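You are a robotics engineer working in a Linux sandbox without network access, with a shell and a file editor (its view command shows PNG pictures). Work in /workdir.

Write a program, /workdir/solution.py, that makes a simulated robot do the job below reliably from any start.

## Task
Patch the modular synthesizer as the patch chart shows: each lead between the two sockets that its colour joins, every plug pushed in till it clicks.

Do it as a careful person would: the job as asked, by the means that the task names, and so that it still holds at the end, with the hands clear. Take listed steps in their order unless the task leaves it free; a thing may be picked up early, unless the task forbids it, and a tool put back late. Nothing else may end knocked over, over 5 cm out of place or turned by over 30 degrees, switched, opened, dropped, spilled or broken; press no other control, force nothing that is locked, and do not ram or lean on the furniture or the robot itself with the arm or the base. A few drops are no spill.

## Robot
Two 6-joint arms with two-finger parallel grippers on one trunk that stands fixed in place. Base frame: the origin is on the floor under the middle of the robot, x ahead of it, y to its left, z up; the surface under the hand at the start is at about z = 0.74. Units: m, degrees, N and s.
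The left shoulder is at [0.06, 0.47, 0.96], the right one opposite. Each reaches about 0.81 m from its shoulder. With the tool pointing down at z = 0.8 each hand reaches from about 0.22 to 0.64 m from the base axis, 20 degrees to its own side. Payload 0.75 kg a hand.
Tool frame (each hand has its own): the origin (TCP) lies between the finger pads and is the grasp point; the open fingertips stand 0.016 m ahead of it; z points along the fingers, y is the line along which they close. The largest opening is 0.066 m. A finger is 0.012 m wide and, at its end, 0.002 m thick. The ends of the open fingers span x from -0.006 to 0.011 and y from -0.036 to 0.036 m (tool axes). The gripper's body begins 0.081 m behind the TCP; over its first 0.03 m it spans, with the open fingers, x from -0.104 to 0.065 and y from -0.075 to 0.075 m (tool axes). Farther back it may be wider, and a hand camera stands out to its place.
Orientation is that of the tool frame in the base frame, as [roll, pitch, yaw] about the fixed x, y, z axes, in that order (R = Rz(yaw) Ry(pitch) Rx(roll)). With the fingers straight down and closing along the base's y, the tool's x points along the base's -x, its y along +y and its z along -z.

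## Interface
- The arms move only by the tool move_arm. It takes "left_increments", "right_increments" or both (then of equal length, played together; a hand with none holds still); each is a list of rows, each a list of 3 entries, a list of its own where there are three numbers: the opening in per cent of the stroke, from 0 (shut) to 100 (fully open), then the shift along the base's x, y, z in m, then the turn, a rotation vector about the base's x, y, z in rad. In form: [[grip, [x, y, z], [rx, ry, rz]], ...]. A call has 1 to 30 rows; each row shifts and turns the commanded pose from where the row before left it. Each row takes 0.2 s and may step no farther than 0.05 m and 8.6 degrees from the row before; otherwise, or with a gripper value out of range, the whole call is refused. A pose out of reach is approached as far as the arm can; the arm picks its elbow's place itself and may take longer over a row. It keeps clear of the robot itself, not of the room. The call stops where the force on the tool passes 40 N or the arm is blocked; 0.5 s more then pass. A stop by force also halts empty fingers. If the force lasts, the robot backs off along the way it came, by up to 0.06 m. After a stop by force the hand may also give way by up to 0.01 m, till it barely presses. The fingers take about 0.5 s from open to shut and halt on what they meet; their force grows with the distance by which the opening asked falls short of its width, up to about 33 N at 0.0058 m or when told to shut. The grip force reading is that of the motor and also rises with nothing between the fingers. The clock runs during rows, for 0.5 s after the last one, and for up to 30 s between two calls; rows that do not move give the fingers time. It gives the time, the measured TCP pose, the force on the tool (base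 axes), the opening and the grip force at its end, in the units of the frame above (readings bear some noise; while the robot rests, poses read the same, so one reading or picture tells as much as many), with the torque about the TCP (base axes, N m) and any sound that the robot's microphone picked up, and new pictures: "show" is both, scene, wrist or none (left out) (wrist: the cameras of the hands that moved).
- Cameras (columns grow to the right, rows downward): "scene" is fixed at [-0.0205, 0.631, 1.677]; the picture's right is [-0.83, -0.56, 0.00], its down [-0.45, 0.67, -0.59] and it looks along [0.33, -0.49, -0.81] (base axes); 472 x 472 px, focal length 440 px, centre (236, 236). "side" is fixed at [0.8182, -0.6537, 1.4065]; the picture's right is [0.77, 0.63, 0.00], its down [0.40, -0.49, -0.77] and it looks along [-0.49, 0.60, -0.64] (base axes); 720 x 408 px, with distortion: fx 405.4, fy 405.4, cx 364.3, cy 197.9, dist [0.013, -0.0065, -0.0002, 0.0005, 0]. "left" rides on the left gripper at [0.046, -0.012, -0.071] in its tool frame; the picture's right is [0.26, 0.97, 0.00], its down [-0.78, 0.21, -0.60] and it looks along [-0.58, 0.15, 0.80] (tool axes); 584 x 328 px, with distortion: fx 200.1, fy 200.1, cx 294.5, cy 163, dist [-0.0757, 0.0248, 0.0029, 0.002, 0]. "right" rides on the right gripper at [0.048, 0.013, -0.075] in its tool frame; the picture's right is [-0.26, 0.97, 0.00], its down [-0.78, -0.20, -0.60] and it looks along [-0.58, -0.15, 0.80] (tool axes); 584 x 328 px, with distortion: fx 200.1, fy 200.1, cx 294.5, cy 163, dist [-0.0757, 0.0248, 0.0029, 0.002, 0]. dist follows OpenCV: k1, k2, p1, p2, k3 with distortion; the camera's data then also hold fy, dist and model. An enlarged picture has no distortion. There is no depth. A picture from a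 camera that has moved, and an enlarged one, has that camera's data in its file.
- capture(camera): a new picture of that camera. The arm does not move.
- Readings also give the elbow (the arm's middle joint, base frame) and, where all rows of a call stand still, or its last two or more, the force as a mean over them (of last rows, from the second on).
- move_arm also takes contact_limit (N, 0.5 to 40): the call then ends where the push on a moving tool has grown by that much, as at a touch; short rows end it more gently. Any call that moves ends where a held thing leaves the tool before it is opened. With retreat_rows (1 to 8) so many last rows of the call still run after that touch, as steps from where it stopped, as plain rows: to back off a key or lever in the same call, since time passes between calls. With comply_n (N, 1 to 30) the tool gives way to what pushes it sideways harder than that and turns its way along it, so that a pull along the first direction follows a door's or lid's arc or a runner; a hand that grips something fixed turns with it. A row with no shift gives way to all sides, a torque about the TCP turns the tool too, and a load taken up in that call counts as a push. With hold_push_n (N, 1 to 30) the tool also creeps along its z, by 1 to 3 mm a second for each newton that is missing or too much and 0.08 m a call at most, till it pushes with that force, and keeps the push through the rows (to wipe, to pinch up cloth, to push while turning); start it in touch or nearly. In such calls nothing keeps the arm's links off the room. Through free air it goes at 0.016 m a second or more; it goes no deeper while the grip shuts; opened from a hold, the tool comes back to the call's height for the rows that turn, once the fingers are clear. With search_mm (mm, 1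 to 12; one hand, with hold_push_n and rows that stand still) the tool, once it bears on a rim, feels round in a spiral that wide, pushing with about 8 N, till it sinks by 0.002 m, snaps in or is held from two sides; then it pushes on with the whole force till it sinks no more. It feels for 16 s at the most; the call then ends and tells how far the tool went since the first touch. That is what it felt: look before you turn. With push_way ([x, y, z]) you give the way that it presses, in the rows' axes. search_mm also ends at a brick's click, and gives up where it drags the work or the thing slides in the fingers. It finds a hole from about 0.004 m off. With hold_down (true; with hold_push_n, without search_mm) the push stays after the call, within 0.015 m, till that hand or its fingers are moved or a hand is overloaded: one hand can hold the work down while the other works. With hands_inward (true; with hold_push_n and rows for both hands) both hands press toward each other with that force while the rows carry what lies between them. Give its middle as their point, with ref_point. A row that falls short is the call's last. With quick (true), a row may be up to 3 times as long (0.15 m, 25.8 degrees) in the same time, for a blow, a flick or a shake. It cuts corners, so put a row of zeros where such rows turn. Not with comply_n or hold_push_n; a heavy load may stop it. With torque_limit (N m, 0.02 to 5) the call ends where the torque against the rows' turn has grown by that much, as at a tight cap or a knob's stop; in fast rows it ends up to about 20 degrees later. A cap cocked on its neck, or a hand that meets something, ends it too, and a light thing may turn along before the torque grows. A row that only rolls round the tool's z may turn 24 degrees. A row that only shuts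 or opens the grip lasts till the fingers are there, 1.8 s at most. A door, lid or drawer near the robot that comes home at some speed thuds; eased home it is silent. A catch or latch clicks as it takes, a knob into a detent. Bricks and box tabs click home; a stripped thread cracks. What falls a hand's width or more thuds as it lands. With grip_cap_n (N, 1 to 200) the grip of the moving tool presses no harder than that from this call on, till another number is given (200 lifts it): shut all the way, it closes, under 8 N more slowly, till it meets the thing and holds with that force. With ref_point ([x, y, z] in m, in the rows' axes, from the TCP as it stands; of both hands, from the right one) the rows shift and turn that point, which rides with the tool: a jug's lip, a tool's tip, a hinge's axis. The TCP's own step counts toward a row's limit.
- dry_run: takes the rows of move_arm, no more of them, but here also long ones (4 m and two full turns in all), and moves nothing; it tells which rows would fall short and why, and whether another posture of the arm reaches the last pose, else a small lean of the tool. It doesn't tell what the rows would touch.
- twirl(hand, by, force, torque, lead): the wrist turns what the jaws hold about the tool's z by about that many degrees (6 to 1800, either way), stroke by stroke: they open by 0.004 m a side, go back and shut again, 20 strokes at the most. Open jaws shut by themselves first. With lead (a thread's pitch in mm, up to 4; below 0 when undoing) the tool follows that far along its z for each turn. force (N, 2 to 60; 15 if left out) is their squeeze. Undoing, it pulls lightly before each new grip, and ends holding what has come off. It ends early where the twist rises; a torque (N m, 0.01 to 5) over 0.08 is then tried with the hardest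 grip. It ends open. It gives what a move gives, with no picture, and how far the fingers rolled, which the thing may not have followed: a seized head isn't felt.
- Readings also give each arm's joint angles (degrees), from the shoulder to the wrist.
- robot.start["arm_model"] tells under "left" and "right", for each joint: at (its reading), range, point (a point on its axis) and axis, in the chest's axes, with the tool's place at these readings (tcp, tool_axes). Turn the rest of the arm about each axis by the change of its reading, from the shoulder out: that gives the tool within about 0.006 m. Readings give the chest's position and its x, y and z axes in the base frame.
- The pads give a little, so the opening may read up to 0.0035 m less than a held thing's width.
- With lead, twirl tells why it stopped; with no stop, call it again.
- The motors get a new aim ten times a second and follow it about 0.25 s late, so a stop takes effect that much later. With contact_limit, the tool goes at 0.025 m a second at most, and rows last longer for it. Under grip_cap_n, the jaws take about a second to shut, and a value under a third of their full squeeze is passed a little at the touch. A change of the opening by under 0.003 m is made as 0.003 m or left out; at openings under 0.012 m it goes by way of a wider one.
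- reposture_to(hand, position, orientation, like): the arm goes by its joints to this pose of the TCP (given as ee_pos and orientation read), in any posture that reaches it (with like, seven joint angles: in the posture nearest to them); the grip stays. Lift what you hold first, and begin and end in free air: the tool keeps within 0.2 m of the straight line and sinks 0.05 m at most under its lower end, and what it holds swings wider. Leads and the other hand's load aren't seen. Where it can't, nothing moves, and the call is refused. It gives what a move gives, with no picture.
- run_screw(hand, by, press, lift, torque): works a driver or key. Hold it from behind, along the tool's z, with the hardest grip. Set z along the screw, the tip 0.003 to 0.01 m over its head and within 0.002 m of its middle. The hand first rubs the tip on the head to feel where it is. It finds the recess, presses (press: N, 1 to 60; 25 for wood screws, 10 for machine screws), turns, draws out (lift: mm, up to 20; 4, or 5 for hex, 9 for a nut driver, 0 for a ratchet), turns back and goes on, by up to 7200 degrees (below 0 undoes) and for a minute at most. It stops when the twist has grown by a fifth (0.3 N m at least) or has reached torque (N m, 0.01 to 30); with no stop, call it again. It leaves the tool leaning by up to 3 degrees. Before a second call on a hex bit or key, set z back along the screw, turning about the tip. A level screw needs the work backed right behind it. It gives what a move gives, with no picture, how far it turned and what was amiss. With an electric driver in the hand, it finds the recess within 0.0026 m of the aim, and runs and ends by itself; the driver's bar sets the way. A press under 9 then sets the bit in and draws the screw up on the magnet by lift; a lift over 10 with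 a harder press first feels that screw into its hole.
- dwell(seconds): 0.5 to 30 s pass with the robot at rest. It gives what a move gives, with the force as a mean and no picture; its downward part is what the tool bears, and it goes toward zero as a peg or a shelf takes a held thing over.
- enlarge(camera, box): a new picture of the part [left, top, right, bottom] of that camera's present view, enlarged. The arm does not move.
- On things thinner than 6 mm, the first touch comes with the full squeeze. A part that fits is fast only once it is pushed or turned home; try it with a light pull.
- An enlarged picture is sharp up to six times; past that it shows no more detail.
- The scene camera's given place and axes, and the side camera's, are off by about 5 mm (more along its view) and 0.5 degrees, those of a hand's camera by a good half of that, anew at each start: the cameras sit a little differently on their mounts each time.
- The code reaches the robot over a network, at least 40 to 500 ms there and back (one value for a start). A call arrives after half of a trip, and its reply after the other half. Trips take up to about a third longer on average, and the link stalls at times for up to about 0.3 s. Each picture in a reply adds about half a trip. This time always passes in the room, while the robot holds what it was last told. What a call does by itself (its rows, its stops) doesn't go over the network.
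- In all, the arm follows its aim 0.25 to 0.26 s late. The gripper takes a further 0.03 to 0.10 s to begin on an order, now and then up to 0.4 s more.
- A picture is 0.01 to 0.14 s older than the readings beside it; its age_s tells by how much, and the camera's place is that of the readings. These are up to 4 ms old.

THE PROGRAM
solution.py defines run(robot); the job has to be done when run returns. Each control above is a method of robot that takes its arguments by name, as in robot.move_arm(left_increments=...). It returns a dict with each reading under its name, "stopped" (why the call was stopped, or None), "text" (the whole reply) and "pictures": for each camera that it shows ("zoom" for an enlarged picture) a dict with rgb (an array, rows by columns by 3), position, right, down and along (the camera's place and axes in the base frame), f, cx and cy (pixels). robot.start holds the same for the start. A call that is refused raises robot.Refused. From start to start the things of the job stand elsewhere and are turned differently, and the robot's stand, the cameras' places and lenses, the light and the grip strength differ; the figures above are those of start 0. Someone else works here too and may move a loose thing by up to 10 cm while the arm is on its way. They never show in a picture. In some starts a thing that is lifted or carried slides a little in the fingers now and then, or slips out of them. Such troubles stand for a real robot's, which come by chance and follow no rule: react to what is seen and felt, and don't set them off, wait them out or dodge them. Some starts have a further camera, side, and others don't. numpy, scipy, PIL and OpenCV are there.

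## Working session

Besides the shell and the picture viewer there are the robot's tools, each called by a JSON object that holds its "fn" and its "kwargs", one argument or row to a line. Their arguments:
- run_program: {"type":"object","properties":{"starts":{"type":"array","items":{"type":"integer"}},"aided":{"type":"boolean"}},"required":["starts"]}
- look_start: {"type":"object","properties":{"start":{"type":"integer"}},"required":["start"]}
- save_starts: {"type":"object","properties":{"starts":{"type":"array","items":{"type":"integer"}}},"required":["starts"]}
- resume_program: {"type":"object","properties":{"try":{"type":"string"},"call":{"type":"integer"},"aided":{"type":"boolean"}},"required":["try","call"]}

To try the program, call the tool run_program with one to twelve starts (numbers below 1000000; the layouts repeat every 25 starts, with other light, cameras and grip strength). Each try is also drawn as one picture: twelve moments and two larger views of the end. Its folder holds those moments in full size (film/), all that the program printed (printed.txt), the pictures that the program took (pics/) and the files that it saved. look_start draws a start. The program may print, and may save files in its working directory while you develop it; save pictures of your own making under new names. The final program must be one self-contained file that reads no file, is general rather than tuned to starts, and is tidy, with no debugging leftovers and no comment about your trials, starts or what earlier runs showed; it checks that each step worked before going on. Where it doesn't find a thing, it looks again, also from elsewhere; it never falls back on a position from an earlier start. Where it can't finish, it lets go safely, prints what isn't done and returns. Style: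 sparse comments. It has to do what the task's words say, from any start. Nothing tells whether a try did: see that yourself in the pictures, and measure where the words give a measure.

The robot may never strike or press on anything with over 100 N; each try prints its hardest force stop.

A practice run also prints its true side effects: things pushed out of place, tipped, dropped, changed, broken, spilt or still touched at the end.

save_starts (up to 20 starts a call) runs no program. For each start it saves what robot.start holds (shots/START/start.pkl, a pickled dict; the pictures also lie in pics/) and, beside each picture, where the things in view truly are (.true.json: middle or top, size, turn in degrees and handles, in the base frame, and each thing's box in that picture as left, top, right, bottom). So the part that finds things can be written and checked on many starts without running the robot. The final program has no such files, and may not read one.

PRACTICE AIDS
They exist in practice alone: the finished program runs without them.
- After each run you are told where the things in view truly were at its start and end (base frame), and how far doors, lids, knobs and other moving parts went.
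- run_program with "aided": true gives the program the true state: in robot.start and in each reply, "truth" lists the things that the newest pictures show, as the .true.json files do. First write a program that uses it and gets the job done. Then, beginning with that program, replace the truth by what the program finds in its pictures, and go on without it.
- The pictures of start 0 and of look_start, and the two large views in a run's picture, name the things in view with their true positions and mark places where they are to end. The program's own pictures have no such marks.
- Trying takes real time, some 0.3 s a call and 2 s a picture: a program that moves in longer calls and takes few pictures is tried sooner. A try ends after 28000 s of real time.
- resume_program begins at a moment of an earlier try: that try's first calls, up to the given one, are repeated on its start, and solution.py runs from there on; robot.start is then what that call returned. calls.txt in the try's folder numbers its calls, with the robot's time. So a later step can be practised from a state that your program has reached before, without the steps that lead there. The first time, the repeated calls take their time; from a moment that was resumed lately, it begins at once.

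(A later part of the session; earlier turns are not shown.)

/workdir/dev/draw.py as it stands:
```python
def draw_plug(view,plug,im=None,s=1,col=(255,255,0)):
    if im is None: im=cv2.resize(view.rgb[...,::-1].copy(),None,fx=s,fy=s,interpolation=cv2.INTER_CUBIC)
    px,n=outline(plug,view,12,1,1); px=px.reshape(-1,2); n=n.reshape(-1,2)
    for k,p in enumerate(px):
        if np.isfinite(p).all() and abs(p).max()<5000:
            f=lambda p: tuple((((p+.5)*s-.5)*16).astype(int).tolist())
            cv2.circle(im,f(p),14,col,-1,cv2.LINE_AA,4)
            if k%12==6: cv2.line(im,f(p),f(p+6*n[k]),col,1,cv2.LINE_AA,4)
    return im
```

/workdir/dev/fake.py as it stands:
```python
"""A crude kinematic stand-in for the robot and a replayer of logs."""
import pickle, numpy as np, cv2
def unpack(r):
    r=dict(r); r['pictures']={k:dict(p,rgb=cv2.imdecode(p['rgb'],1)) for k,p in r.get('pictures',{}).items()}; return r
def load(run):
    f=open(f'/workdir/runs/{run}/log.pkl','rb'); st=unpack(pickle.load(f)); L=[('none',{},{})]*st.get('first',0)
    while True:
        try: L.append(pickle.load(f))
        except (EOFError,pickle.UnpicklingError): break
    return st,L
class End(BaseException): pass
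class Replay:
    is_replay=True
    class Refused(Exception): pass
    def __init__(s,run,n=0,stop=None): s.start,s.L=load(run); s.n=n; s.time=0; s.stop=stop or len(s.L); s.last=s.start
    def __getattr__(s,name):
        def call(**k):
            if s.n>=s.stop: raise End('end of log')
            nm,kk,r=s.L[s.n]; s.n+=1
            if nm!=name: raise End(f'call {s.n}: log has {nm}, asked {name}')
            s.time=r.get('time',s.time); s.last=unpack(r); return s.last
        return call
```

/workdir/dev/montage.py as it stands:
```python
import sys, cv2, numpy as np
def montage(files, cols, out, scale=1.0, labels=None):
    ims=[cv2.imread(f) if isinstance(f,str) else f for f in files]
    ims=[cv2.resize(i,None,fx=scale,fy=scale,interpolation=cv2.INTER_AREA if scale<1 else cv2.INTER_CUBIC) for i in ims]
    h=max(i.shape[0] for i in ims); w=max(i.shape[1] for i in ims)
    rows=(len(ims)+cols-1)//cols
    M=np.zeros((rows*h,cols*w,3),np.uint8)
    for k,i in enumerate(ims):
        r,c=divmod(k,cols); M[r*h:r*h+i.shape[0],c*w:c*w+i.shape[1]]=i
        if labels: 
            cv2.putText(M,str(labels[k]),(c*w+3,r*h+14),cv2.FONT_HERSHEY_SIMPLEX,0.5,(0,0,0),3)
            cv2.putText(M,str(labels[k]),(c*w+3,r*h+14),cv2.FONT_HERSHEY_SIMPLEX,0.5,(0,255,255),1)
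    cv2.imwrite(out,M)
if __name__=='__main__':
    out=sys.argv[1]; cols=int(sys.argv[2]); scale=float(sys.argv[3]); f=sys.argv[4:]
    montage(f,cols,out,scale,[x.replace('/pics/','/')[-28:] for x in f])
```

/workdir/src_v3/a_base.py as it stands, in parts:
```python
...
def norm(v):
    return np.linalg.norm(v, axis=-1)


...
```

```bash
cd /workdir; cat src/d_plug.py; sed -n 1,60p src/c_panel.py
```

```text
# ---------------------------------------------------------------- plugs
# A plug's pose has its origin in the middle of the barrel and z toward the tip of the pin.

BARREL_RADIUS, BARREL_END, PIN_RADIUS, TIP, BOOT_END = 0.00725, 0.018, 0.003175, 0.048, -0.0285
PIN_LENGTH = TIP - BARREL_END
# A lead's length between its plugs, and how far apart they may be held.
CORD, LEASH = 0.39, 0.33
PLUG_BALLS = np.array([[0, 0, z, BARREL_RADIUS if z < BARREL_END else PIN_RADIUS]
                       for z in (-0.022, -0.011, 0, 0.011, 0.024, 0.034, 0.045)])
WOOD = 0.42 + 0.67j
# Each colour's chroma, where it begins on the way there from the table's, and its least brightness unless fingers shade it.
COLOURS = {'red': (2.05 + 0.4j, 0.55, 35), 'orange': (1.55 + 1.4j, 0.5, 80), 'yellow': (0.55 + 1.95j, 0.45, 85),
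           'green': (-1 + 1.1j, 0.42, 25), 'blue': (-0.75 - 0.95j, 0.68, 25)}


def boot(plug):
    return place(plug) + BOOT_END * axis(plug)


def ends(plug):
    return apply(plug, np.outer([BOOT_END, TIP], Z))


def hidden(view, points, plug, margin=0.0012):
    """Which points lie behind the plug, as the camera sees them."""
    along = np.arange(-0.027, TIP - 0.002, 0.002)
    rod = apply(plug, np.outer(along, Z)) - place(view.pose)
    gaps = norm(np.cross(unit(points - place(view.pose))[..., None, :], rod))
    return (gaps < np.where(along < BARREL_END - 0.001, BARREL_RADIUS, PIN_RADIUS) + margin).any(-1)


def colour_cast(rgb):
    rgb = blur(rgb, 1)
    off = chroma(rgb[rgb.max(2) > 130]) - WOOD
    off = off[abs(off) < 0.4]
    return complex(np.median(off.real), np.median(off.imag)) if len(off) > 2000 else 0


def colour_map(view, colour, shaded=False):
    middle, begin, least = COLOURS[colour]
    rgb = blur(view.rgb, 0.7)
    way = (chroma(rgb) - view.cast - WOOD) / (middle - WOOD)
    aside = abs(way.imag) * abs(middle - WOOD) / (0.42 + 2.5 / (rgb.min(2) + 4))
    return (np.clip(0.5 + (way.real - begin) / 0.22, 0, 1) * np.clip(2.5 - 2 * aside, 0, 1)
            * np.clip(2 * rgb.max(2) / (12 if shaded else least) - 1.5, 0, 1)).astype(np.float32)


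def coloured(view):
    return np.max([colour_map(view, colour) for colour in COLOURS], 0)


def outline(plugs, view, count, girth=1.0, pin_girth=None):
    """Pixels along the barrel's outline in four runs, then, with pin_girth, five runs for pin and boot; and their normals."""
    middle, along = place(plugs)[..., None, :], axis(plugs)[..., None, :]
    sight = place(view.pose) - middle
    height = dot(sight, along)
    toward = sight - height[..., None] * along
    distance, toward, share = norm(toward), unit(toward), (np.arange(count) + 0.5) / count
    side = np.cross(along, toward)

    def run(z, radius, angle):
        z, radius, angle = (part[..., None] for part in np.broadcast_arrays(z, radius, angle, share)[:3])
        return middle + z * along + radius * (np.cos(angle) * toward + np.sin(angle) * side)

    def graze(radius):
        return np.arccos(np.minimum(radius / distance, 1))

    def flanks(back, front, thin, thick):
        return [run(back + t * (front - back), thin + t * (thick - thin), sign * graze(thick))
                for t, sign in ((share, 1), (1 - share, -1))]

    def rim(z, radius, seen, t):
        return run(z, radius, np.where(seen, graze(radius) + t * 2 * (np.pi - graze(radius)), graze(radius) * (1 - 2 * t)))

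    radius = 0.0071 * girth
    runs = flanks(-0.017, 0.0175, radius, radius) + [rim(BARREL_END, radius, height > BARREL_END, share),
                                                     rim(-0.0181, 0.93 * radius, height < -BARREL_END, 1 - share)]
    if pin_girth:
        radius, ball = 0.0031 * pin_girth, middle + (TIP - PIN_RADIUS) * along
        ahead = unit(np.cross(side, unit(place(view.pose) - ball)))
        turn = (share[:, None] - 0.5) * 2.4
        runs += flanks(0.026, 0.044, radius, radius) + flanks(-0.027, -0.021, 0.003, 0.0039)
        runs += [ball - 0.003 * (np.cos(turn) * ahead + np.sin(turn) * side)]
    pixels = view.project(np.stack(runs, -3))
    return pixels, unit(np.gradient(pixels, axis=-2))[..., ::-1] * [-1, 1]


def near(base, pivot=0.0):
    """Poses near base, from three shifts and two turns about a point on the plug's axis."""
    return lambda x: base @ pose(x[..., :3] + pivot * Z) @ rx(x[..., 3]) @ ry(x[..., 4]) @ pose(-pivot * Z)


def slipped(base, pivot):
    """Poses of a plug between the fingers; values of 3 stand for a large slip, values of 1 for the usual play."""
    return lambda x: near(base, pivot)(np.sinh(x[..., :5]) * [0.0009, 0.00004, 0.0016, 0.001, 0.09])


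class PlugPicture:
    """Judges how well poses of a plug of one colour agree with a picture."""

    def __init__(self, view, colour, about, shaded):
        self.view = view
        self.radius = view.f[0] * BARREL_RADIUS / max((inv(view.pose) @ np.r_[about, 1])[2], 0.03)
        self.colour = colour_map(view, colour, shaded)
        self.soft = blur(self.colour, max(0.2 * self.radius, 0.5))
        self.light = blur(view.rgb.max(2), max(0.08 * self.radius, 0.5))
        self.smooth = 16 * np.sqrt(blur(view.rgb, 0.8) + 6)

    def agreement(self, plugs):
        pixels, normals = outline(plugs, self.view, 6)
        reach = max(0.3 * self.radius, 1.2) * normals
        contrast = (sample(self.soft, pixels - reach) - sample(self.soft, pixels + reach)).mean(-1) @ [0.3, 0.3, 0.2, 0.2]
        spots = self.view.project(apply(plugs, np.outer([-0.011, 0, 0.011, -0.032, -0.036, 0.032, 0.036, -0.025, 0.025], Z)))
        colour, light = sample(self.colour, spots), np.log(sample(self.light, spots) + 20)
        tail = colour[..., 3:5].mean(-1) - colour[..., 5:7].mean(-1) + np.clip(light[..., 8] - light[..., 7], -1, 1)
        return contrast + 0.2 * colour[..., :3].mean(-1) + 0.1 * tail

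    def contour(self, plug, girths=(0, 0)):
        return map(np.nan_to_num, outline(plug, self.view, 12, 1 + girths[0], 1 + girths[1]))

    def edges(self, plug, girths, width):
        """The edges nearest to the outline, with their normals and weights."""
        pixels, normals = self.contour(plug, girths)
        across = np.linspace(-1, 1, 41) * max(width * self.radius, 2.5)
        line = pixels[..., None, :] + across[:, None] * normals[..., None, :]
        slope = norm(np.gradient(sample(self.smooth, line), across, axis=2))
        peak = (slope * np.exp(-1.5 * (across / across[-1]) ** 2)).argmax(2)[..., None]
        top = np.take_along_axis(slope, peak, 2)
        share = over(slope - 0.5 * top) * (abs(across - across[peak]) < 2.5) + 1e-9
        colour = sample(self.colour, line)
        weight = np.clip(top[..., 0] / 5 - 0.4, 0, 1) * ((line > 2) & (line < self.view.size - 3)).all((2, 3))
        weight[:4] *= np.clip(2 * (colour[:4, :, :8].mean(2) - colour[:4, :, -4:].mean(2)), 0, 1)
        weight[4:] *= 1 - colour[4:].max(2)
        return (pixels + normals * (share @ across / share.sum(2))[..., None], normals,
                weight * np.array([1, 1, 0.5, 0.4, 0.7, 0.7, 0.5, 0.5, 0.6])[:, None])


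def fit_plug(views, colour, model, spread, shaded=False):
    """The best of the model's poses for five values within about spread, and a score that is near 1 if sure."""
    pictures = [PlugPicture(view, colour, place(model(np.zeros(5))), shaded) for view in views]
    spread = np.array(spread, float)

    def cost(values):
        plugs = model(values)
        return 0.1 * ((values / spread) ** 2).sum(-1) - np.mean([p.agreement(plugs) for p in pictures], 0)

    # The barrel is faceted, so its width as seen is an unknown of each picture.
    values = np.r_[minimise(cost, np.zeros(5), spread, rounds=16)[0], np.zeros(2 * len(views))]
    doubt = np.r_[spread / 2, np.full(2 * len(views), 0.03)]
    for width in (0.5, 0.35, 0.2, 0.15):
        edges = [p.edges(model(values), g, width) for p, g in zip(pictures, values[5:].reshape(-1, 2))]

        def misfit(x):
            out = [x / doubt]
            for p, girths, (found, normals, weight) in zip(pictures, x[5:].reshape(-1, 2), edges):
                gaps = dot(next(p.contour(model(x), girths)) - found, normals) / (0.3 + 0.06 * width * p.radius)
                out.append((0.5 * weight * np.sign(gaps) * np.sqrt(np.log1p(gaps ** 2))).ravel())
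            return np.concatenate(out)

        values = least_squares(misfit, values, x_scale=np.minimum(doubt, 0.05), max_nfev=12).x
    plug = model(values)
    return plug, float(min(p.agreement(plug) for p in pictures))


def barrels(view, colour, height):
    """Rays to the patches of a colour that are too thick to be cable, the thickest first."""
    thick = ndimage.distance_transform_edt(cv2.morphologyEx(
        (colour_map(view, colour) > 0.35).astype(np.uint8), cv2.MORPH_CLOSE, np.ones((3, 3))))
    thick = blur(thick, 1.5)
    peaks = np.argwhere((thick == ndimage.maximum_filter(thick, 7)) & (thick > 1.2))
    if not len(peaks):
        return []
    rays = view.rays(peaks[:, ::-1])
    reach = (height - place(view.pose)[2]) / np.minimum(rays[:, 2], -0.05)
    ratio = thick[tuple(peaks.T)] * reach * (rays @ axis(view.pose)) / view.f[0] / BARREL_RADIUS
    return [rays[i] for i in np.argsort(-ratio) if 0.5 < ratio[i] < 2.5]


# ---------------------------------------------------------------- the panel

SOCKETS = {(column, row): np.array([0.023 - 0.046 * row, 0.132 - 0.066 * column, 0])
           for column in range(5) for row in range(3) if (column, row) not in ((0, 2), (3, 2))}
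RINGS = np.array(list(SOCKETS.values()))
KNOBS = np.array([[0.064, 0.132 - 0.066 * column, 0] for column in range(5)])
CASE_LOW, CASE_HIGH = np.array([-0.11, -0.178, -0.07]), np.array([0.11, 0.178, 0.001])
PANEL_HEIGHT, RING_RADIUS = 0.061, 0.0086


def ring_map(image, step):
    """How much each place of a rectified picture looks like a socket's white ring."""
    reach = int(0.0125 / step)
    radius = np.hypot(*np.mgrid[-reach:reach + 1, -reach:reach + 1]) * step
    ring = np.clip((0.0083 - radius) / step + 0.5, 0, 1) * np.clip((radius - 0.0035) / step + 0.5, 0, 1)
    disc = (radius < 0.0118).astype(np.float32)
    ring = blur(ring, 0.0008 / step)
    ring = (ring - (ring * disc).sum() / disc.sum()) * disc
    white = image.min(2).astype(np.float32)
    spread = cv2.filter2D(white * white, -1, disc) - cv2.filter2D(white, -1, disc) ** 2 / disc.sum()
    return cv2.filter2D(white, -1, ring / np.sqrt((ring * ring).sum())) / np.sqrt(over(spread) + 64 * disc.sum())


def find_rings(view, plane, half, step=0.001, least=0.6):
    image, grid = view.rectify(plane, half, step)
    score = ring_map(image, step)
    peaks = (score == ndimage.maximum_filter(score, int(0.009 / step))) & (score > least)
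    found = []
    for i, j in np.argwhere(peaks[1:-1, 1:-1]) + 1:
        fine = [(a - c) / min(a - 2 * b + c, -1e-6) / 2 for a, b, c in (score[i - 1:i + 2, j], score[i, j - 1:j + 2])]
        found.append(grid[i, j] + step * np.r_[fine, 0])
    return np.reshape(found, (-1, 3))


def centre_ring(view, ring, plug):
    """Moves a ring's pose onto its outline in the picture; also gives the share of the outline that was seen."""
    white, radius = blur(view.rgb.min(2), 0.7), RING_RADIUS
    turn = np.linspace(0, 2 * np.pi, 60, endpoint=False)
    way = vec(np.cos(turn), np.sin(turn), 0)
    for reach in (0.004, 0.002, 0.001):
        across = np.linspace(-reach, reach, 33)
        points = apply(ring, way[:, None] * (radius + across)[:, None])
        values = sample(white, view.project(points))
        fall = over(-np.gradient(values, axis=1))
        share = over(fall - 0.4 * fall.max(1, keepdims=True)) * (abs(across - across[fall.argmax(1), None]) < 0.0008) + 1e-9
        edge = share @ across / share.sum(1)
        weight = np.clip((values[:, :16].max(1) - values[:, 17:].min(1)) / 60, 0, 1) * ~hidden(view, points[:, 16], plug)
        fit = least_squares(lambda x: np.r_[weight * (x[2] + way[:, :2] @ x[:2] - edge), radius + x[2] - RING_RADIUS] / 0.0002,
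                            np.zeros(3), loss='cauchy', x_scale=0.001)
        ring, radius = ring @ pose(np.r_[fit.x[:2], 0]), radius + fit.x[2]
    return ring, (weight * (abs(fit.fun[:-1]) < 1)).mean() * (abs(radius - RING_RADIUS) < 0.0006)


def match_rings(view, panel):
    """Tells which ring is which socket, however far off the guess of the panel is."""
    found = find_rings(view, panel, (0.26, 0.34))
    if len(found) < 3:
        return None
```

```bash
cd /workdir; cat dev/harness.py dev/x11.py; cat dev/build.py; grep -n "def resync" -A22 src_v3/e_rig.py
```

```text
# ======== development harness ========
import pickle, time, traceback, os
np.set_printoptions(precision=2, suppress=True, linewidth=220)


def _pack(reply):
    out = dict(reply)
    out['pictures'] = {k: dict(p, rgb=cv2.imencode('.png', np.ascontiguousarray(p['rgb']))[1]) for k, p in reply.get('pictures', {}).items()}
    return out


class Recorder:
    def __init__(self, robot):
        self.inner, self.start, self.Refused, self.n, self.time = robot, robot.start, robot.Refused, globals().get('FIRST', 0), 0
        self.file = open('log.pkl', 'wb'); pickle.dump(dict(_pack(robot.start), first=self.n), self.file)
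        self.last = robot.start

    def __getattr__(self, name):
        def call(**k):
            r = getattr(self.inner, name)(**k); self.n += 1
            pickle.dump((name, k, _pack(r)), self.file); self.file.flush()
            self.time = r.get('time', self.time); self.last = r
            x = [l for l in r['text'].split('\n') if not l.startswith(('left_', 'right_', 'chest', 'time', 'left joints', 'right joints', 'truth'))]
            if x and name == 'move_arm': note('#', r['stopped'], [l[:400] for l in x])
            return r
        return call


_REC = [None]
def note(*a):
    r = _REC[0]
    line = ' '.join([('[%d %.0fs]' % (r.n, r.time)) if r else ''] + [('%.2f' % x) if isinstance(x, float) else str(x) for x in a])
    with open('notes.txt', 'a') as f: f.write(line + '\n')
    if os.environ.get('ECHO'): print(line)


def checkpoint(job):
    if not hasattr(job.robot, 'file'): return
    r = job.robot; job.robot = None
    pickle.dump({k: v for k, v in job.__dict__.items()} if False else _plain(job), open('state_%d.pkl' % r.n, 'wb')); job.robot = r
    note('checkpoint')


def _plain(x, memo=None):
    memo = {} if memo is None else memo
    if id(x) in memo: return memo[id(x)]
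    if type(x).__module__ == Rig.__module__:
        out = memo[id(x)] = {'__class__': type(x).__name__}
        out.update({k: _plain(v, memo) for k, v in x.__dict__.items() if k != 'rgb'}); return out
    if isinstance(x, list): return [_plain(v, memo) for v in x]
    if isinstance(x, dict): return {k: _plain(v, memo) for k, v in x.items()}
    return x


def _rich(x, memo):
    if id(x) in memo: return memo[id(x)]
    if isinstance(x, dict) and '__class__' in x:
        out = memo[id(x)] = object.__new__(globals()[x['__class__']])
        out.__dict__.update({k: _rich(v, memo) for k, v in x.items() if k != '__class__'}); return out
    if isinstance(x, list): return [_rich(v, memo) for v in x]
    if isinstance(x, dict): return {k: _rich(v, memo) for k, v in x.items()}
    return x


def restore(path, robot):
    job = _rich(pickle.load(open(path, 'rb')), {}); job.robot = robot
    return job


def snap(job, point, half=0.2):
    if not hasattr(job.robot, 'file'): return
    """Outside pictures for the developer."""
    for cam in (['side'] if 'side' in _CAMS else ['scene']):
        v = View(_CAMS[cam], camera_pose(_CAMS[cam])); u = v.project(np.array([point]))[0]; r = v.f[0] * half / norm(point - place(v.pose))
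        box = np.r_[np.clip(u - r, 0, v.size - 10), np.clip(u + r, 10, v.size)].astype(int).tolist()
        p = job.robot.enlarge(camera=cam, box=box)['pictures']['zoom']
        cv2.imwrite('snap_%03d_%s.jpg' % (job.robot.n, cam), p['rgb'][..., ::-1])


_CAMS = {}
def run(robot):
    _REC[0] = rec = robot if type(robot).__name__ in ('Replay', 'Sim') else Recorder(robot)
    _CAMS.update(robot.start['pictures'] if 'CAMS' not in globals() else CAMS)
    try:
        experiment(rec)
    except Exception:
        note(traceback.format_exc()); print(traceback.format_exc().split('\n')[-2])
def experiment(robot):
    J=Job(robot); J.work(); note('DONE',len(J.seated),J.unclicked); print('DONE',len(J.seated),J.unclicked,robot.time); checkpoint(J)
    for arm in J.arms:
        if arm.hold is not None: J.put_down(arm); J.park(arm)
    for arm in J.arms:
        arm.grip=STROKE
        for aside,swing,tilt in ((0.06,0,45),(0.03,-25,35)):
            point=apply(J.panel,[[-0.02,aside*arm.sign,0.02]])[0]
            J.look(arm,point,0.2,azimuth=np.arctan2(*(point-arm.shoulder)[1::-1])+swing*DEG*arm.sign,tilt=tilt*DEG)
            for key in sorted(J.seated):
                if SOCKETS[key][1]*arm.sign>-0.01: J.standing_plug(J.zoom(arm,ends(J.seat(key)),0.025),key)
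        J.park(arm)
    snap(J,place(J.panel),0.25)
import sys,glob
parts=sorted(glob.glob('/workdir/src/[a-z]_*.py'))
s=''.join(open(f).read() for f in parts)
if len(sys.argv)>1:
    s=s.replace('def run(robot):','def real_run(robot):')+open('/workdir/dev/harness.py').read()+'\n'+open(sys.argv[1]).read()
else:
    s='\n'.join(l for l in s.split('\n') if not l.rstrip().endswith('#dev'))
open('/workdir/solution.py','w').write(s); compile(s,'solution.py','exec'); print(len(s.split('\n')),'lines')
91:    def resync(self, arm):
92-        """Sets the commanded pose anew, since a stop leaves it unknown."""
93-        tool = arm.forward(arm.command)
94-        self.call('reposture_to', hand=arm.side, position=place(tool).tolist(), like=list(arm.angles),
95-                  orientation=Rotation.from_matrix(tool[:3, :3]).as_euler('xyz', degrees=True).tolist())
96-        arm.adrift = False
97-
98-    def relax(self, arm):
99-        self.drive(arm, np.linspace(arm.command, arm.reading - sag(arm.joints), 5)[[1, 2, 3, 4, 4]])
100-
101-    def glide(self, arm, tool, speed=0.08, **options):
102-        """A straight move of the tool."""
103-        start = arm.tool
104-        path = arm.solve(start @ nudge(np.linspace(0, 1, 21)[1:, None] * between(start, tool)))
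105-        if path[:, 2].min() < 8 * DEG or abs(np.diff(np.vstack([arm.joints, path]), axis=0)).max() > 0.5:
106-            raise Unreachable('a straight move is out of reach')
107-        return self.follow(arm, path, speed, **options)
108-
109-    def settle(self, arm, tool, tolerance):
110-        miss = between(arm.tool, tool)
111-        if norm(miss[:3]) > tolerance or norm(miss[3:]) > 1.5 * DEG:
112-            self.glide(arm, tool, 0.05)
113-
```

```bash
cd /workdir; ls runs | tail -14; cat dev/lib.py; cat dev/ev.py; cat dev/g.sh
```

```text
017_start31
017_start32
018_start50
018_start51
018_start52
018_start53
018_start54
018_start55
018_start58
018_start59
018_start63
018_start64
018_start67
018_start71
"""from lib import *: all of src plus the harness, for offline work"""
import glob,sys,os,pickle
sys.path.insert(0,'/workdir/dev')
exec(''.join(open(f).read() for f in sorted(glob.glob('/workdir/src/[a-z]_*.py'))).replace('def run(robot):','def real_run(robot):'))
exec(open('/workdir/dev/harness.py').read())
exec(open('/workdir/dev/draw.py').read())
from fake import load,unpack,Replay,End
from montage import montage
def note(*a):
    if os.environ.get('ECHO'): print(*[('%.2f' % x) if isinstance(x, float) else str(x) for x in a])
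def state(run,n=None):
    ns=sorted(int(f.split('_')[-1][:-4]) for f in glob.glob(f'/workdir/runs/{run}/state_*.pkl'))
    n=ns[0] if n is None else max([m for m in ns if m<=n] or ns[:1])
    return restore(f'/workdir/runs/{run}/state_{n}.pkl',None)
def views(run,J=None,first=0):
    """(call number, arm side, View, zoomed) of all wrist pictures"""
    st,L=load(run); J=J or state(run); cast={}
    for i,(n,k,r) in enumerate(L,1):
        if 'left_ee_pos' in r:
            for a in J.arms: a.read(r)
        for c in('left','right'):
            if c in r.get('pictures',{}) and c not in cast: cast[c]=colour_cast(unpack(r)['pictures'][c]['rgb'])
        if i<first: continue
        for c,p in unpack(r)['pictures'].items():
            side=k['camera'] if c=='zoom' else c
            if side in('left','right'):
                a=getattr(J,side); yield i,side,View(p,a.tool@a.mount,getattr(a,'cast',0) or cast.get(side,0)),c=='zoom'
def true_plug(t):
    d=np.array([np.sin(t['yaw']*DEG),-np.cos(t['yaw']*DEG),0]); 
    return d
"""ev.py RUN [from to]: the events of a try in few words"""
import sys,re
a,b=(int(sys.argv[2]),int(sys.argv[3])) if len(sys.argv)>3 else (0,99999)
out=[]; last=''
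for l in open(f'/workdir/runs/{sys.argv[1]}/notes.txt'):
    m=re.match(r'\[(\d+) (\d+)s\] (.*)',l)
    if not m or not a<=int(m[1])<=b: continue
    n,t=m[1],re.sub(r'\s+',' ',m[3].strip()); w=t.split(' ')
    if w[0]=='find':
        if w[1]!=last: out.append('\n'+w[1].upper()); last=w[1]
        out.append(f'{n}:f{t.count("array")}')
    elif w[0]=='gripped': out.append(f'{n}:{w[1][0]}{float(w[2]):.1f}')
    elif t.startswith('put down'): out.append(f'{n}:DOWN')
    elif w[0]=='down': out.append(f'{n}:in')
    elif w[0]=='stalled': out.append(f'{n}:stall')
    elif w[0]=='on': out.append(f'{n}:boot')
    elif w[0]=='#' and 'heard' in t: out.append(f'{n}:'+re.search(r"heard: ([^']*)",t)[1].upper())
    elif w[0]=='TROUBLE': out.append(f'{n}:<'+re.sub(r'the |stopped in |was stopped: |\(.*?\)|;.*','',t[8:])[:42]+'>')
print(' '.join(out))
#!/bin/bash
# g.sh RUN from to pattern : only the notes that match
awk -v a=${2:-0} -v b=${3:-99999} '{n=substr($1,2)+0; if (n>=a && n<=b) print}' /workdir/runs/$1/notes.txt | grep -E "$4" | sed 's/  */ /g; s/\[ /[/g' | cut -c1-${W:-170}
```

```bash
cd /workdir; for r in 018_start63 018_start64 018_start51 018_start52; do echo == $r; grep -E "stands" runs/$r/notes.txt | tail -26 | awk '{$1="";$2="";$3=""; print}' | cut -c1-60 | paste - - ; done
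```

```text
== 018_start63
   (0, 0) [-0.15 0.8 0.17] 0.93	   (0, 1) [ 0.08 0.68 -0.05] 1.13
   (1, 0) [ 0.2 -0.01 -3.45] 1.16	   (1, 2) [ 0.09 0.47 -1.64] 0.98
   (2, 0) [0.1 0.44 1.38] 1.15	   (2, 2) [-0.38 0.43 -0.45] 1.15
   (0, 0) [0.03 0.92 0.32] 0.97	   (0, 1) [ -0.14 0.21 -24.03] 0.29
   (1, 0) [ 0.49 0.21 -2.58] 1.14	   (1, 2) [ 0.23 0.34 -18.48] 0.66
   (2, 0) [0.13 0.3 0.63] 1.16	   (2, 2) [0.59 0.11 1.36] 0.85
   (2, 0) [0.38 0.39 0.06] 0.53	   (2, 2) [ 0.91 -0.09 -1.26] 0.57
   (3, 0) [0.54 0.17 0.64] 0.79	   (3, 1) [0.44 0.21 0.42] 1.01
   (4, 0) [ 0.48 -0.09 -0.84] 1.14	   (4, 1) [ 0.39 -0.03 0.05] 1.11
   (2, 0) [ 0.6 0.02 -0.18] 0.81	   (2, 2) [ 0.32 0.09 -9.84] 0.65
   (3, 0) [ 0.65 -0.34 0.73] 0.88	   (3, 1) [ 0.26 -0.34 -0.04] 1.11
   (4, 0) [ 0.22 0.34 -15.21] 0.05	   (4, 1) [ 0. 0. -8.] 0.00
== 018_start64
   (0, 0) [-0.05 0.42 0.04] 1.00	   (0, 1) [ 0.23 0.73 -0.53] 0.77
   (1, 0) [-0.37 0.34 -1.45] 0.73	   (1, 2) [0.11 0.29 0.54] 1.16
   (2, 0) [-0.19 0.37 -0.79] 0.85	   (2, 2) [0.24 0.05 2.62] 0.41
   (0, 0) [ 0. 0. -8.] 0.00	   (0, 1) [ 0. 0. -8.] 0.00
   (1, 0) [ 0.15 0.45 -1.38] 0.77	   (1, 2) [ 0.09 0.33 -1.38] 1.09
   (2, 0) [ 0.23 0.39 -1.54] 1.01	   (2, 2) [0.1 0.3 1.71] 0.88
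   (2, 0) [ 0.3 -0.1 -2.18] 0.80	   (2, 2) [-0.34 -0.21 -1.2 ] 1.16
   (3, 0) [ 0.37 -0.22 -0.36] 1.00	   (3, 1) [ 0.07 -0.22 -1.65] 1.13
   (4, 0) [ 0.05 0.29 -0.64] 0.52	   (4, 1) [ 0.46 0.18 -2.01] 1.13
   (2, 0) [ 0.19 -0.05 -2.31] 1.03	   (2, 2) [ 0.22 -0.19 -1.09] 1.12
   (3, 0) [ 0.36 -0.07 -0.38] 0.98	   (3, 1) [ 0.52 -0.33 -0.51] 1.11
   (4, 0) [0.43 0.38 0.2 ] 1.05	   (4, 1) [ 0.7 0.13 -0.56] 0.70
== 018_start51
   (0, 0) [ 0.21 -0.36 -18.57] -0.07	   (0, 0) [-0.01 -0.03 1.59] 0.59
   (0, 1) [-0.52 0.71 11.49] 0.19	   (1, 0) [-1.01 1.3 4.49] 1.02
   (1, 2) [-0.09 0.73 7.45] 1.14	   (2, 0) [ 0.95 -0.4 1.3 ] 0.94
   (2, 2) [ 2.78 -0.14 6.01] 1.01	   (0, 0) [-0.01 0.02 -7.07] 0.09
   (0, 1) [ 0. 0. -8.] 0.00	   (1, 0) [-0.03 0.32 9.96] 0.86
   (1, 2) [ 2.66 0.78 -7.31] 0.57	   (2, 0) [ 2.57 -0.4 4.28] 1.01
   (2, 2) [3.94 0.87 9.92] 0.91	   (2, 0) [0.07 0.18 1.54] 0.30
   (2, 2) [ 0.37 0.13 -3.01] 0.07	   (3, 0) [0.04 0.01 6.59] 0.22
   (3, 1) [1.01 1.54 1.41] 0.27	   (4, 0) [0.37 3.43 7.37] 0.97
   (4, 1) [0.11 0.05 8.55] 0.25	   (2, 0) [ 0.78 0.49 -16.51] 0.19
   (2, 2) [-0.31 -0.09 -4.42] 0.26	   (3, 0) [ 0.51 0.53 -0.42] 0.10
   (3, 1) [ 0. 0.04 -11.37] -0.13	   (4, 0) [ 0.44 1.64 14.43] 0.40
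   (4, 1) [0.1 0.15 5.17] -0.09	
== 018_start52
   (0, 0) [ 0.02 0.74 -0.32] 1.15	   (0, 1) [ 0.02 0.84 -0.54] 1.12
   (1, 0) [-0.27 0.55 0.36] 0.82	   (1, 2) [-0.15 0.6 -0.1 ] 0.98
   (2, 0) [-0.44 0.54 0.3 ] 0.86	   (2, 2) [-0.12 0.04 0.5 ] 0.73
   (0, 0) [ -0.14 -0.08 -17.51] 0.13	   (0, 1) [ 0. 0. -8.] 0.00
   (1, 0) [-0.25 0.85 -0.15] 0.97	   (1, 2) [-0.3 0.27 -1.83] 0.75
   (2, 0) [-0.56 0.54 -0.13] 0.75	   (2, 2) [-0.29 0.25 -0.02] 1.12
   (2, 0) [ 0.65 0.42 -0.33] 0.85	   (2, 2) [0.8 0.29 0.21] 1.10
   (3, 0) [0.6 0.01 2.15] 0.93	   (3, 1) [ 0.49 -0.04 0.13] 1.13
   (4, 0) [ 0.32 -0.01 0.48] 1.13	   (4, 1) [ 0.61 -0.16 -0.03] 1.11
   (2, 0) [ 0.27 0.03 -0.03] 0.88	   (2, 2) [ 0.32 -0.04 0.43] 1.03
   (3, 0) [ 0.31 -0.19 0.46] 0.85	   (3, 1) [ 0.12 -0.32 0.49] 1.12
   (4, 0) [ 0.23 -0.26 0.57] 1.07	   (4, 1) [-0.02 -0. -7.82] 0.05
```

```bash
cd /workdir; python3 dev/ev.py 018_start63 | tail -2; python3 dev/ev.py 018_start64 | tail -4; python3 dev/ev.py 018_start53 | tail -5; ls runs/018_start63 | grep -v -E "state_|snap_"; cat runs/018_start63/printed.txt | cut -c1-300 | head
```

```text
YELLOW 257:f2 263:l4.8 273:r13.2 277:f0 279:f0 280:f0 281:f0 281:<no loose yellow plug was found> 290:in 293:SNAP 299:f0 300:f0 301:f0 302:f0 304:f0 305:f1 310:l13.8 320:r4.8 332:l13.5 343:in 348:SNAP 
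RED 354:f2 360:r4.8 370:l13.6 375:f0 376:f0 377:f0 378:f0 378:<no loose red plug was found> 387:in 394:SNAP 400:f0 401:f0 402:f1 407:r5.0 417:l13.5 430:in 435:SNAP
GREEN 110:f2 115:l4.7 125:r13.7 129:f1 134:l4.9 143:in 147:SNAP 160:r13.5 172:in 176:SNAP 
BLUE 181:f2 186:r4.7 197:l13.1 201:f1 207:r4.9 217:in 221:SNAP 233:l13.5 244:in 249:SNAP 
YELLOW 254:f2 259:l4.7 269:r13.7 275:f0 276:f0 277:f0 278:f0 278:<no loose yellow plug was found> 287:in 291:SNAP 297:f1 303:l4.7 314:r13.3 328:in 332:SNAP 
RED 338:f0 342:f0 344:f0 346:f0 347:f2 353:r4.9 365:l13.7 369:f1 374:r4.7 384:in 388:SNAP 400:l13.5 411:in 415:SNAP
ORANGE 27:f2 32:l4.8 42:r13.6 47:f1 52:l4.8 61:in 65:SNAP 79:r13.6 90:in 95:SNAP 
GREEN 101:f2 106:l4.8 116:r13.6 121:f0 122:f1 128:l4.8 137:in 141:SNAP 154:r13.3 166:in 171:SNAP 
BLUE 177:f0 179:f1 184:r4.8 195:l13.6 200:f1 202:<blue plug is not where it was> 214:in 217:SNAP 223:f1 228:r4.8 240:l13.6 251:in 266:boot 272:SNAP 
YELLOW 277:f1 282:l4.8 293:r13.6 297:f0 298:f0 299:f0 300:f0 300:<no loose yellow plug was found> 308:in 312:SNAP 318:f0 319:f0 322:f0 323:f0 324:f0 325:f0 326:f0 327:f0 329:f1 334:l4.8 343:<plug was not seen in left hand> 344:DOWN 347:<a straight move is out of reach> 350:f1 355:l4.8 365:r13.6 375:in 390:boot 398:<right arm row 6 : force on tool passed its> 404:boot 414:<plug did not click> 420:boot 430:<plug did not click> 
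RED 432:f2 438:r0.0 440:<right hand missed plug> 442:f2 448:r0.0 450:<right hand missed plug> 452:f2 458:r0.0 460:<right hand missed plug> 462:f2 468:r0.0 470:<right hand missed plug> 472:f2 478:r0.0 480:<right hand missed plug> 482:f2 488:r0.0 490:<right hand missed plug>
calls.txt
film
film.png
log.pkl
notes.txt
pics
printed.txt
solution.py
yellow lead: no loose yellow plug was found
red lead: no loose red plug was found
DONE 10 set() 854.0
```

```bash
cd /workdir; cat > dev/tr.py <<'E'
"""tr.py RUN NAME [from to]: truth history of things whose name contains NAME (changes only)"""
from lib import *
st,L=load(sys.argv[1]); a,b=(int(sys.argv[3]),int(sys.argv[4])) if len(sys.argv)>4 else (0,99999)
last={}
for i,(n,k,r) in enumerate(L,1):
    for t in r.get('truth') or []:
        if sys.argv[2] in t['name'] and a<=i<=b:
            p=np.array(t.get('middle',t.get('top')))
            if t['name'] not in last or norm(p-last[t['name']])>float(os.environ.get('TOL',0.0004)):
                print(i,t['name'],(p*1000).round(1),t.get('yaw')); last[t['name']]=p
E
cd dev; python3 - <<'E'
from lib import *
st,L=load('018_start63')
for t in st['truth'][:4]: print(t)
E
```

```text
{'name': 'red synthesizer lead', 'centre': [0.407, -0.204, 0.743], 'corners': [[0.31, -0.209, 0.742], [0.315, -0.233, 0.742], [0.52, -0.205, 0.747], [0.511, -0.161, 0.747]], 'top_z': 0.747}
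{'name': 'red synthesizer plug', 'centre': [0.547, -0.154, 0.747], 'size': [0.015, 0.015, 0.076], 'yaw': 101.0, 'tilt': 90, 'foot_top_z': [0.74, 0.755]}
{'name': 'red synthesizer plug', 'centre': [0.555, -0.198, 0.747], 'size': [0.015, 0.015, 0.076], 'yaw': 101.0, 'tilt': 90, 'foot_top_z': [0.74, 0.755]}
{'name': 'yellow synthesizer lead', 'centre': [0.488, 0.452, 0.743], 'corners': [[0.394, 0.468, 0.742], [0.584, 0.395, 0.747], [0.601, 0.437, 0.747], [0.405, 0.501, 0.742]], 'top_z': 0.747}
```

```bash
cd /workdir; cat > dev/tr.py <<'E'
"""tr.py RUN NAME [from to]: truth of things whose name contains NAME (changes only)"""
from lib import *
st,L=load(sys.argv[1]); a,b=(int(sys.argv[3]),int(sys.argv[4])) if len(sys.argv)>4 else (0,99999)
seen=[]
for i,(n,k,r) in enumerate(L,1):
    for t in r.get('truth') or []:
        if sys.argv[2] in t['name'] and a<=i<=b and 'centre' in t:
            p=np.array(t['centre'])
            if not any(norm(p-q)<float(os.environ.get('TOL',0.0004)) for q in seen[-4:]):
                print(i,t['name'][:6],(p*1000).round().astype(int),t.get('yaw'),t.get('tilt'),end=' | '); seen.append(p)
print()
E
cd dev; python3 tr.py 018_start63 "red synthesizer plug" 386 480; ./g.sh 018_start63 384 400 . | grep -v miss;  python3 tr.py 018_start64 "blue synthesizer plug" 215 260; ./g.sh 018_start64 215 226 . | grep -v miss
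```

```text
386 red sy [508 169 841] -151.0 2 | 386 red sy [ 417 -130  748] 36.0 84 | 387 red sy [509 169 838] -151.0 2 | 388 red sy [508 170 833] -151.0 0 | 389 red sy [508 171 827] -151.0 0 | 390 red sy [507 171 820] -151.0 1 | 390 red sy [ 417 -130  748] 38.0 85 | 391 red sy [507 171 813] -151.0 1 | 392 red sy [508 170 810] -151.0 1 | 394 red sy [508 170 809] -151.0 1 | 395 red sy [508 170 811] -151.0 1 | 395 red sy [ 417 -130  748] 38.0 84 | 408 red sy [ 416 -131  792] 39.0 83 | 410 red sy [341  30 933] -4.0 70 | 412 red sy [341  31 933] -4.0 70 | 413 red sy [508 170 811] -151.0 1 | 418 red sy [341  32 932] -5.0 70 | 419 red sy [341  32 931] -5.0 70 | 422 red sy [514 235 899] -180.0 2 | 423 red sy [433 163 922] 133.0 1 | 424 red sy [508 170 811] -151.0 1 | 424 red sy [405 185 970] 133.0 1 | 425 red sy [511 236 899] -180.0 3 | 427 red sy [516 237 854] -179.0 1 | 429 red sy [513 237 843] -179.0 1 | 430 red sy [508 170 811] -151.0 1 | 430 red sy [513 236 836] -179.0 1 | 431 red sy [513 236 832] -179.0 0 | 432 red sy [512 236 826] -180.0 2 | 433 red sy [513 236 820] 180.0 1 | 434 red sy [508 170 811] -151.0 1 | 434 red sy [513 236 811] 180.0 1 | 435 red sy [513 236 808] 180.0 0 | 
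[384 742s] in hand left [5.24 0.01 7.8 ] 20.98 along -0.37 score 1.05 13.60
[384 742s] ring [-0.42 0.46 0. ] 0.6606689 tip [-0.97 -1.49 13.65]
[387 746s] down [0.74 -1.44 30.07] [0.8 -2.2 2.2]
[388 749s] press 2.50 [-1.2 0.25 24.59] [-2.7 1.7 1.2] 8
[389 752s] press 2.50 [-1.42 0.35 19.1 ] [-2.9 3.2 2.6] 8
[390 755s] press 7 [-1.85 0.55 12.22] [-2.6 0.9 5.9] 8
[391 758s] press 12 [-1.78 0.54 5.32] [3.1 -1.6 10.6] 8
[392 761s] press 17 [-1.39 0.34 1.43] [-2.1 0.7 19.2] 8
[393 764s] press 20 [-0.7 0.14 0.82] [-3.4 1.8 24.9] 8
[394 767s] # None ['heard: snap']
[394 767s] press 23 [-0.9 0.24 0.03] [-1.4 1.2 25. ] 9
[398 772s] checkpoint
[400 777s] spot red [457.77 40.51 806.93] [0.09 -1. 0.03] 0.20
[400 777s] find red [0.54 -0.2 0.75] []
215 blue s [ 364 -280  929] 92.0 90 | 215 blue s [481 -89 844] 128.0 1 | 216 blue s [481 -91 845] 128.0 0 | 217 blue s [480 -90 836] 128.0 0 | 218 blue s [479 -89 829] 125.0 3 | 219 blue s [ 364 -280  929] 92.0 90 | 219 blue s [480 -90 824] 122.0 2 | 220 blue s [480 -90 819] 120.0 1 | 221 blue s [ 363 -280  929] 92.0 90 | 221 blue s [480 -90 810] 119.0 1 | 222 blue s [ 364 -280  930] 92.0 90 | 223 blue s [ 363 -280  930] 92.0 90 | 226 blue s [ 359 -165  915] 75.0 75 | 227 blue s [ 359 -165  914] 75.0 75 | 227 blue s [480 -90 810] 119.0 1 | 230 blue s [ 359 -165  913] 75.0 75 | 238 blue s [374 -54 891] -114.0 2 | 240 blue s [372 -53 854] -113.0 0 | 242 blue s [375 -53 844] -113.0 1 | 242 blue s [480 -90 810] 119.0 0 | 243 blue s [374 -53 841] -113.0 1 | 244 blue s [374 -53 836] -113.0 0 | 245 blue s [373 -52 828] -113.0 1 | 246 blue s [373 -52 821] -114.0 1 | 246 blue s [480 -90 810] 119.0 0 | 247 blue s [374 -52 819] -114.0 0 | 248 blue s [374 -52 812] -114.0 1 | 249 blue s [374 -52 808] -115.0 0 | 
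[217 472s] down [-0.74 0.88 27.63] [-0.9 -0.4 0.5]
[218 475s] press 2.50 [-1.83 1.95 20.52] [-2.7 3.7 2.3] 4
[219 478s] press 7 [-1.32 1.35 15.83] [-0.6 2.8 6.6] 4
[220 481s] press 12 [-0.7 0.73 10.14] [-3.6 3. 11.8] 4
[221 484s] # None ['heard: snap']
[221 484s] press 17 [-0.78 0.6 0.05] [6.1 -7.9 14.7] 5
[225 490s] checkpoint
[225 490s] insert plan left (1, 2) [75.05 24.99] 0.00 [-59.04 55.44 58.91 -0.14 40.66 0.29]
[225 490s] insert plan right (1, 2) [-38.37 21.54] 0.02 [53.09 42.15 82.91 0.73 33.4 -1.63]
[225 490s] handover plan [348.61 -160.05 919.47] [-27.46 15.84 24.53 177.72] 0.76 [33.16 20.82 98.9 28.43 46.6 47.86] [-75.06 64.11 34.01 43.69 52.43 112.49]
```

```bash
cd /workdir/dev; cat > an1.py <<'E'
from lib import *
import glob
for run in sorted(glob.glob('/workdir/runs/01[678]_*')):
    run=os.path.basename(run); st,L=load(run); out=[]
    snaps=[i for i,(n,k,r) in enumerate(L) if 'heard' in r['text'] and 'snap' in r['text']]
    for i in snaps:
        r=L[i][2]
        ps=[t for t in r.get('truth') or [] if 'plug' in t['name'] and t.get('tilt',90)<10 and t['centre'][2]<0.83]
        side='left' if 'left_increments' in L[i][1] else 'right'
        if not ps: out.append('?'); continue
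        t0=min(ps,key=lambda t:norm(np.array(t['centre'][:2])-r[side+'_ee_pos'][:2]))
        h=[]
        for j in range(i-2,len(L)):
            for t in L[j][2].get('truth') or []:
                if t['name']==t0['name'] and norm(np.array(t['centre'][:2])-t0['centre'][:2])<0.012 and t['centre'][2]<0.835:
                    z=round(t['centre'][2]*1000)-808
                    if j<=i+1 or z!=h[-1][1]: h.append((j,z))
        out.append(','.join(('*' if j==i else '')+str(z) for j,z in h[:7]))
    print(run[:3],run[9:],' | '.join(out))
E
python3 an1.py
```

```text
016 25 11,2,*0,0 | 10,3,*0,0
016 27 5,3,*0,0 | 9,7,*0,0
016 28 9,5,*1,1 | 10,3,*0,0
016 29 11,5,*0,0
016 30 10,3,*0,0 | 14,10,*2,2
016 31 
016 32 
016 36 12,4,*0,0 | 10,5,*0,0
016 38 
016 41 13,5,*0,0 | 11,10,*0,0
016 45 16,10,*1,1 | 13,5,*0,0
016 46 12,5,*0,0 | 10,3,*0,0
017 31 
017 32 
018 50 
018 51 11,4,*0,0 | 10,4,*0,0 | 11,2,*0,0 | 11,2,*0,0 | 12,10,*0,0 | 11,10,*0,0 | 10,2,*0,0 | 11,6,*0,0 | 11,10,*0,0 | 23,11,*0,0
018 52 12,3,*0,0 | 11,3,*0,0 | 10,5,*0,0 | 10,2,*0,0 | 13,7,*0,0 | 11,4,*0,0 | 13,10,*0,0 | 20,9,*0,0 | 13,5,*0,0 | 15,7,*0,0
018 53 12,3,*0,0 | 11,5,*0,0 | 13,4,*0,0 | 10,3,*0,0 | 20,12,*1,1 | 2,2,*2,3,4 | 12,2,*0,0
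018 54 11,5,*0,0 | 10,3,*0,0 | 12,5,*0,0 | 10,2,*0,0 | 14,8,*0,0 | 11,10,*0,0
018 55 14,7,*0,0 | 11,3,*0,0 | 10,6,*0,0 | 12,6,*0,0 | 10,2,*0,0 | 9,4,*0,0 | 11,5,*0,0 | 16,10,*0,0 | 11,5,*0,0
018 58 10,2,*0,0 | 12,4,*0,0 | 12,4,*0,0 | 13,10,*1,1
018 59 12,5,*0,0 | 13,8,*0,0 | 13,5,*0,0 | 12,11,*0,0 | 10,2,*0,0 | 11,4,*0,0
018 63 12,10,*0,0 | 12,3,*0,0 | 10,3,*0,0 | 12,10,*1,1 | 10,4,*0,0 | 15,9,*1,1 | 20,11,*1,1 | 10,2,*0,0 | 2,2,*1,3 | 12,3,*0,0
018 64 12,4,*0,0 | 11,3,*0,0 | 12,3,*0,0 | 12,2,*0,0 | 16,11,*2,2 | 11,4,*0,0 | 16,5,*0,0 | 13,2,*0,0 | 13,6,*0,0 | 13,6,*0,0
018 67 13,4,*0,0 | 11,5,*0,0 | 11,9,*1,1 | 13,5,*0,0 | 13,3,*0,0 | 11,3,*0,0
018 71 19,10,*0,0
```

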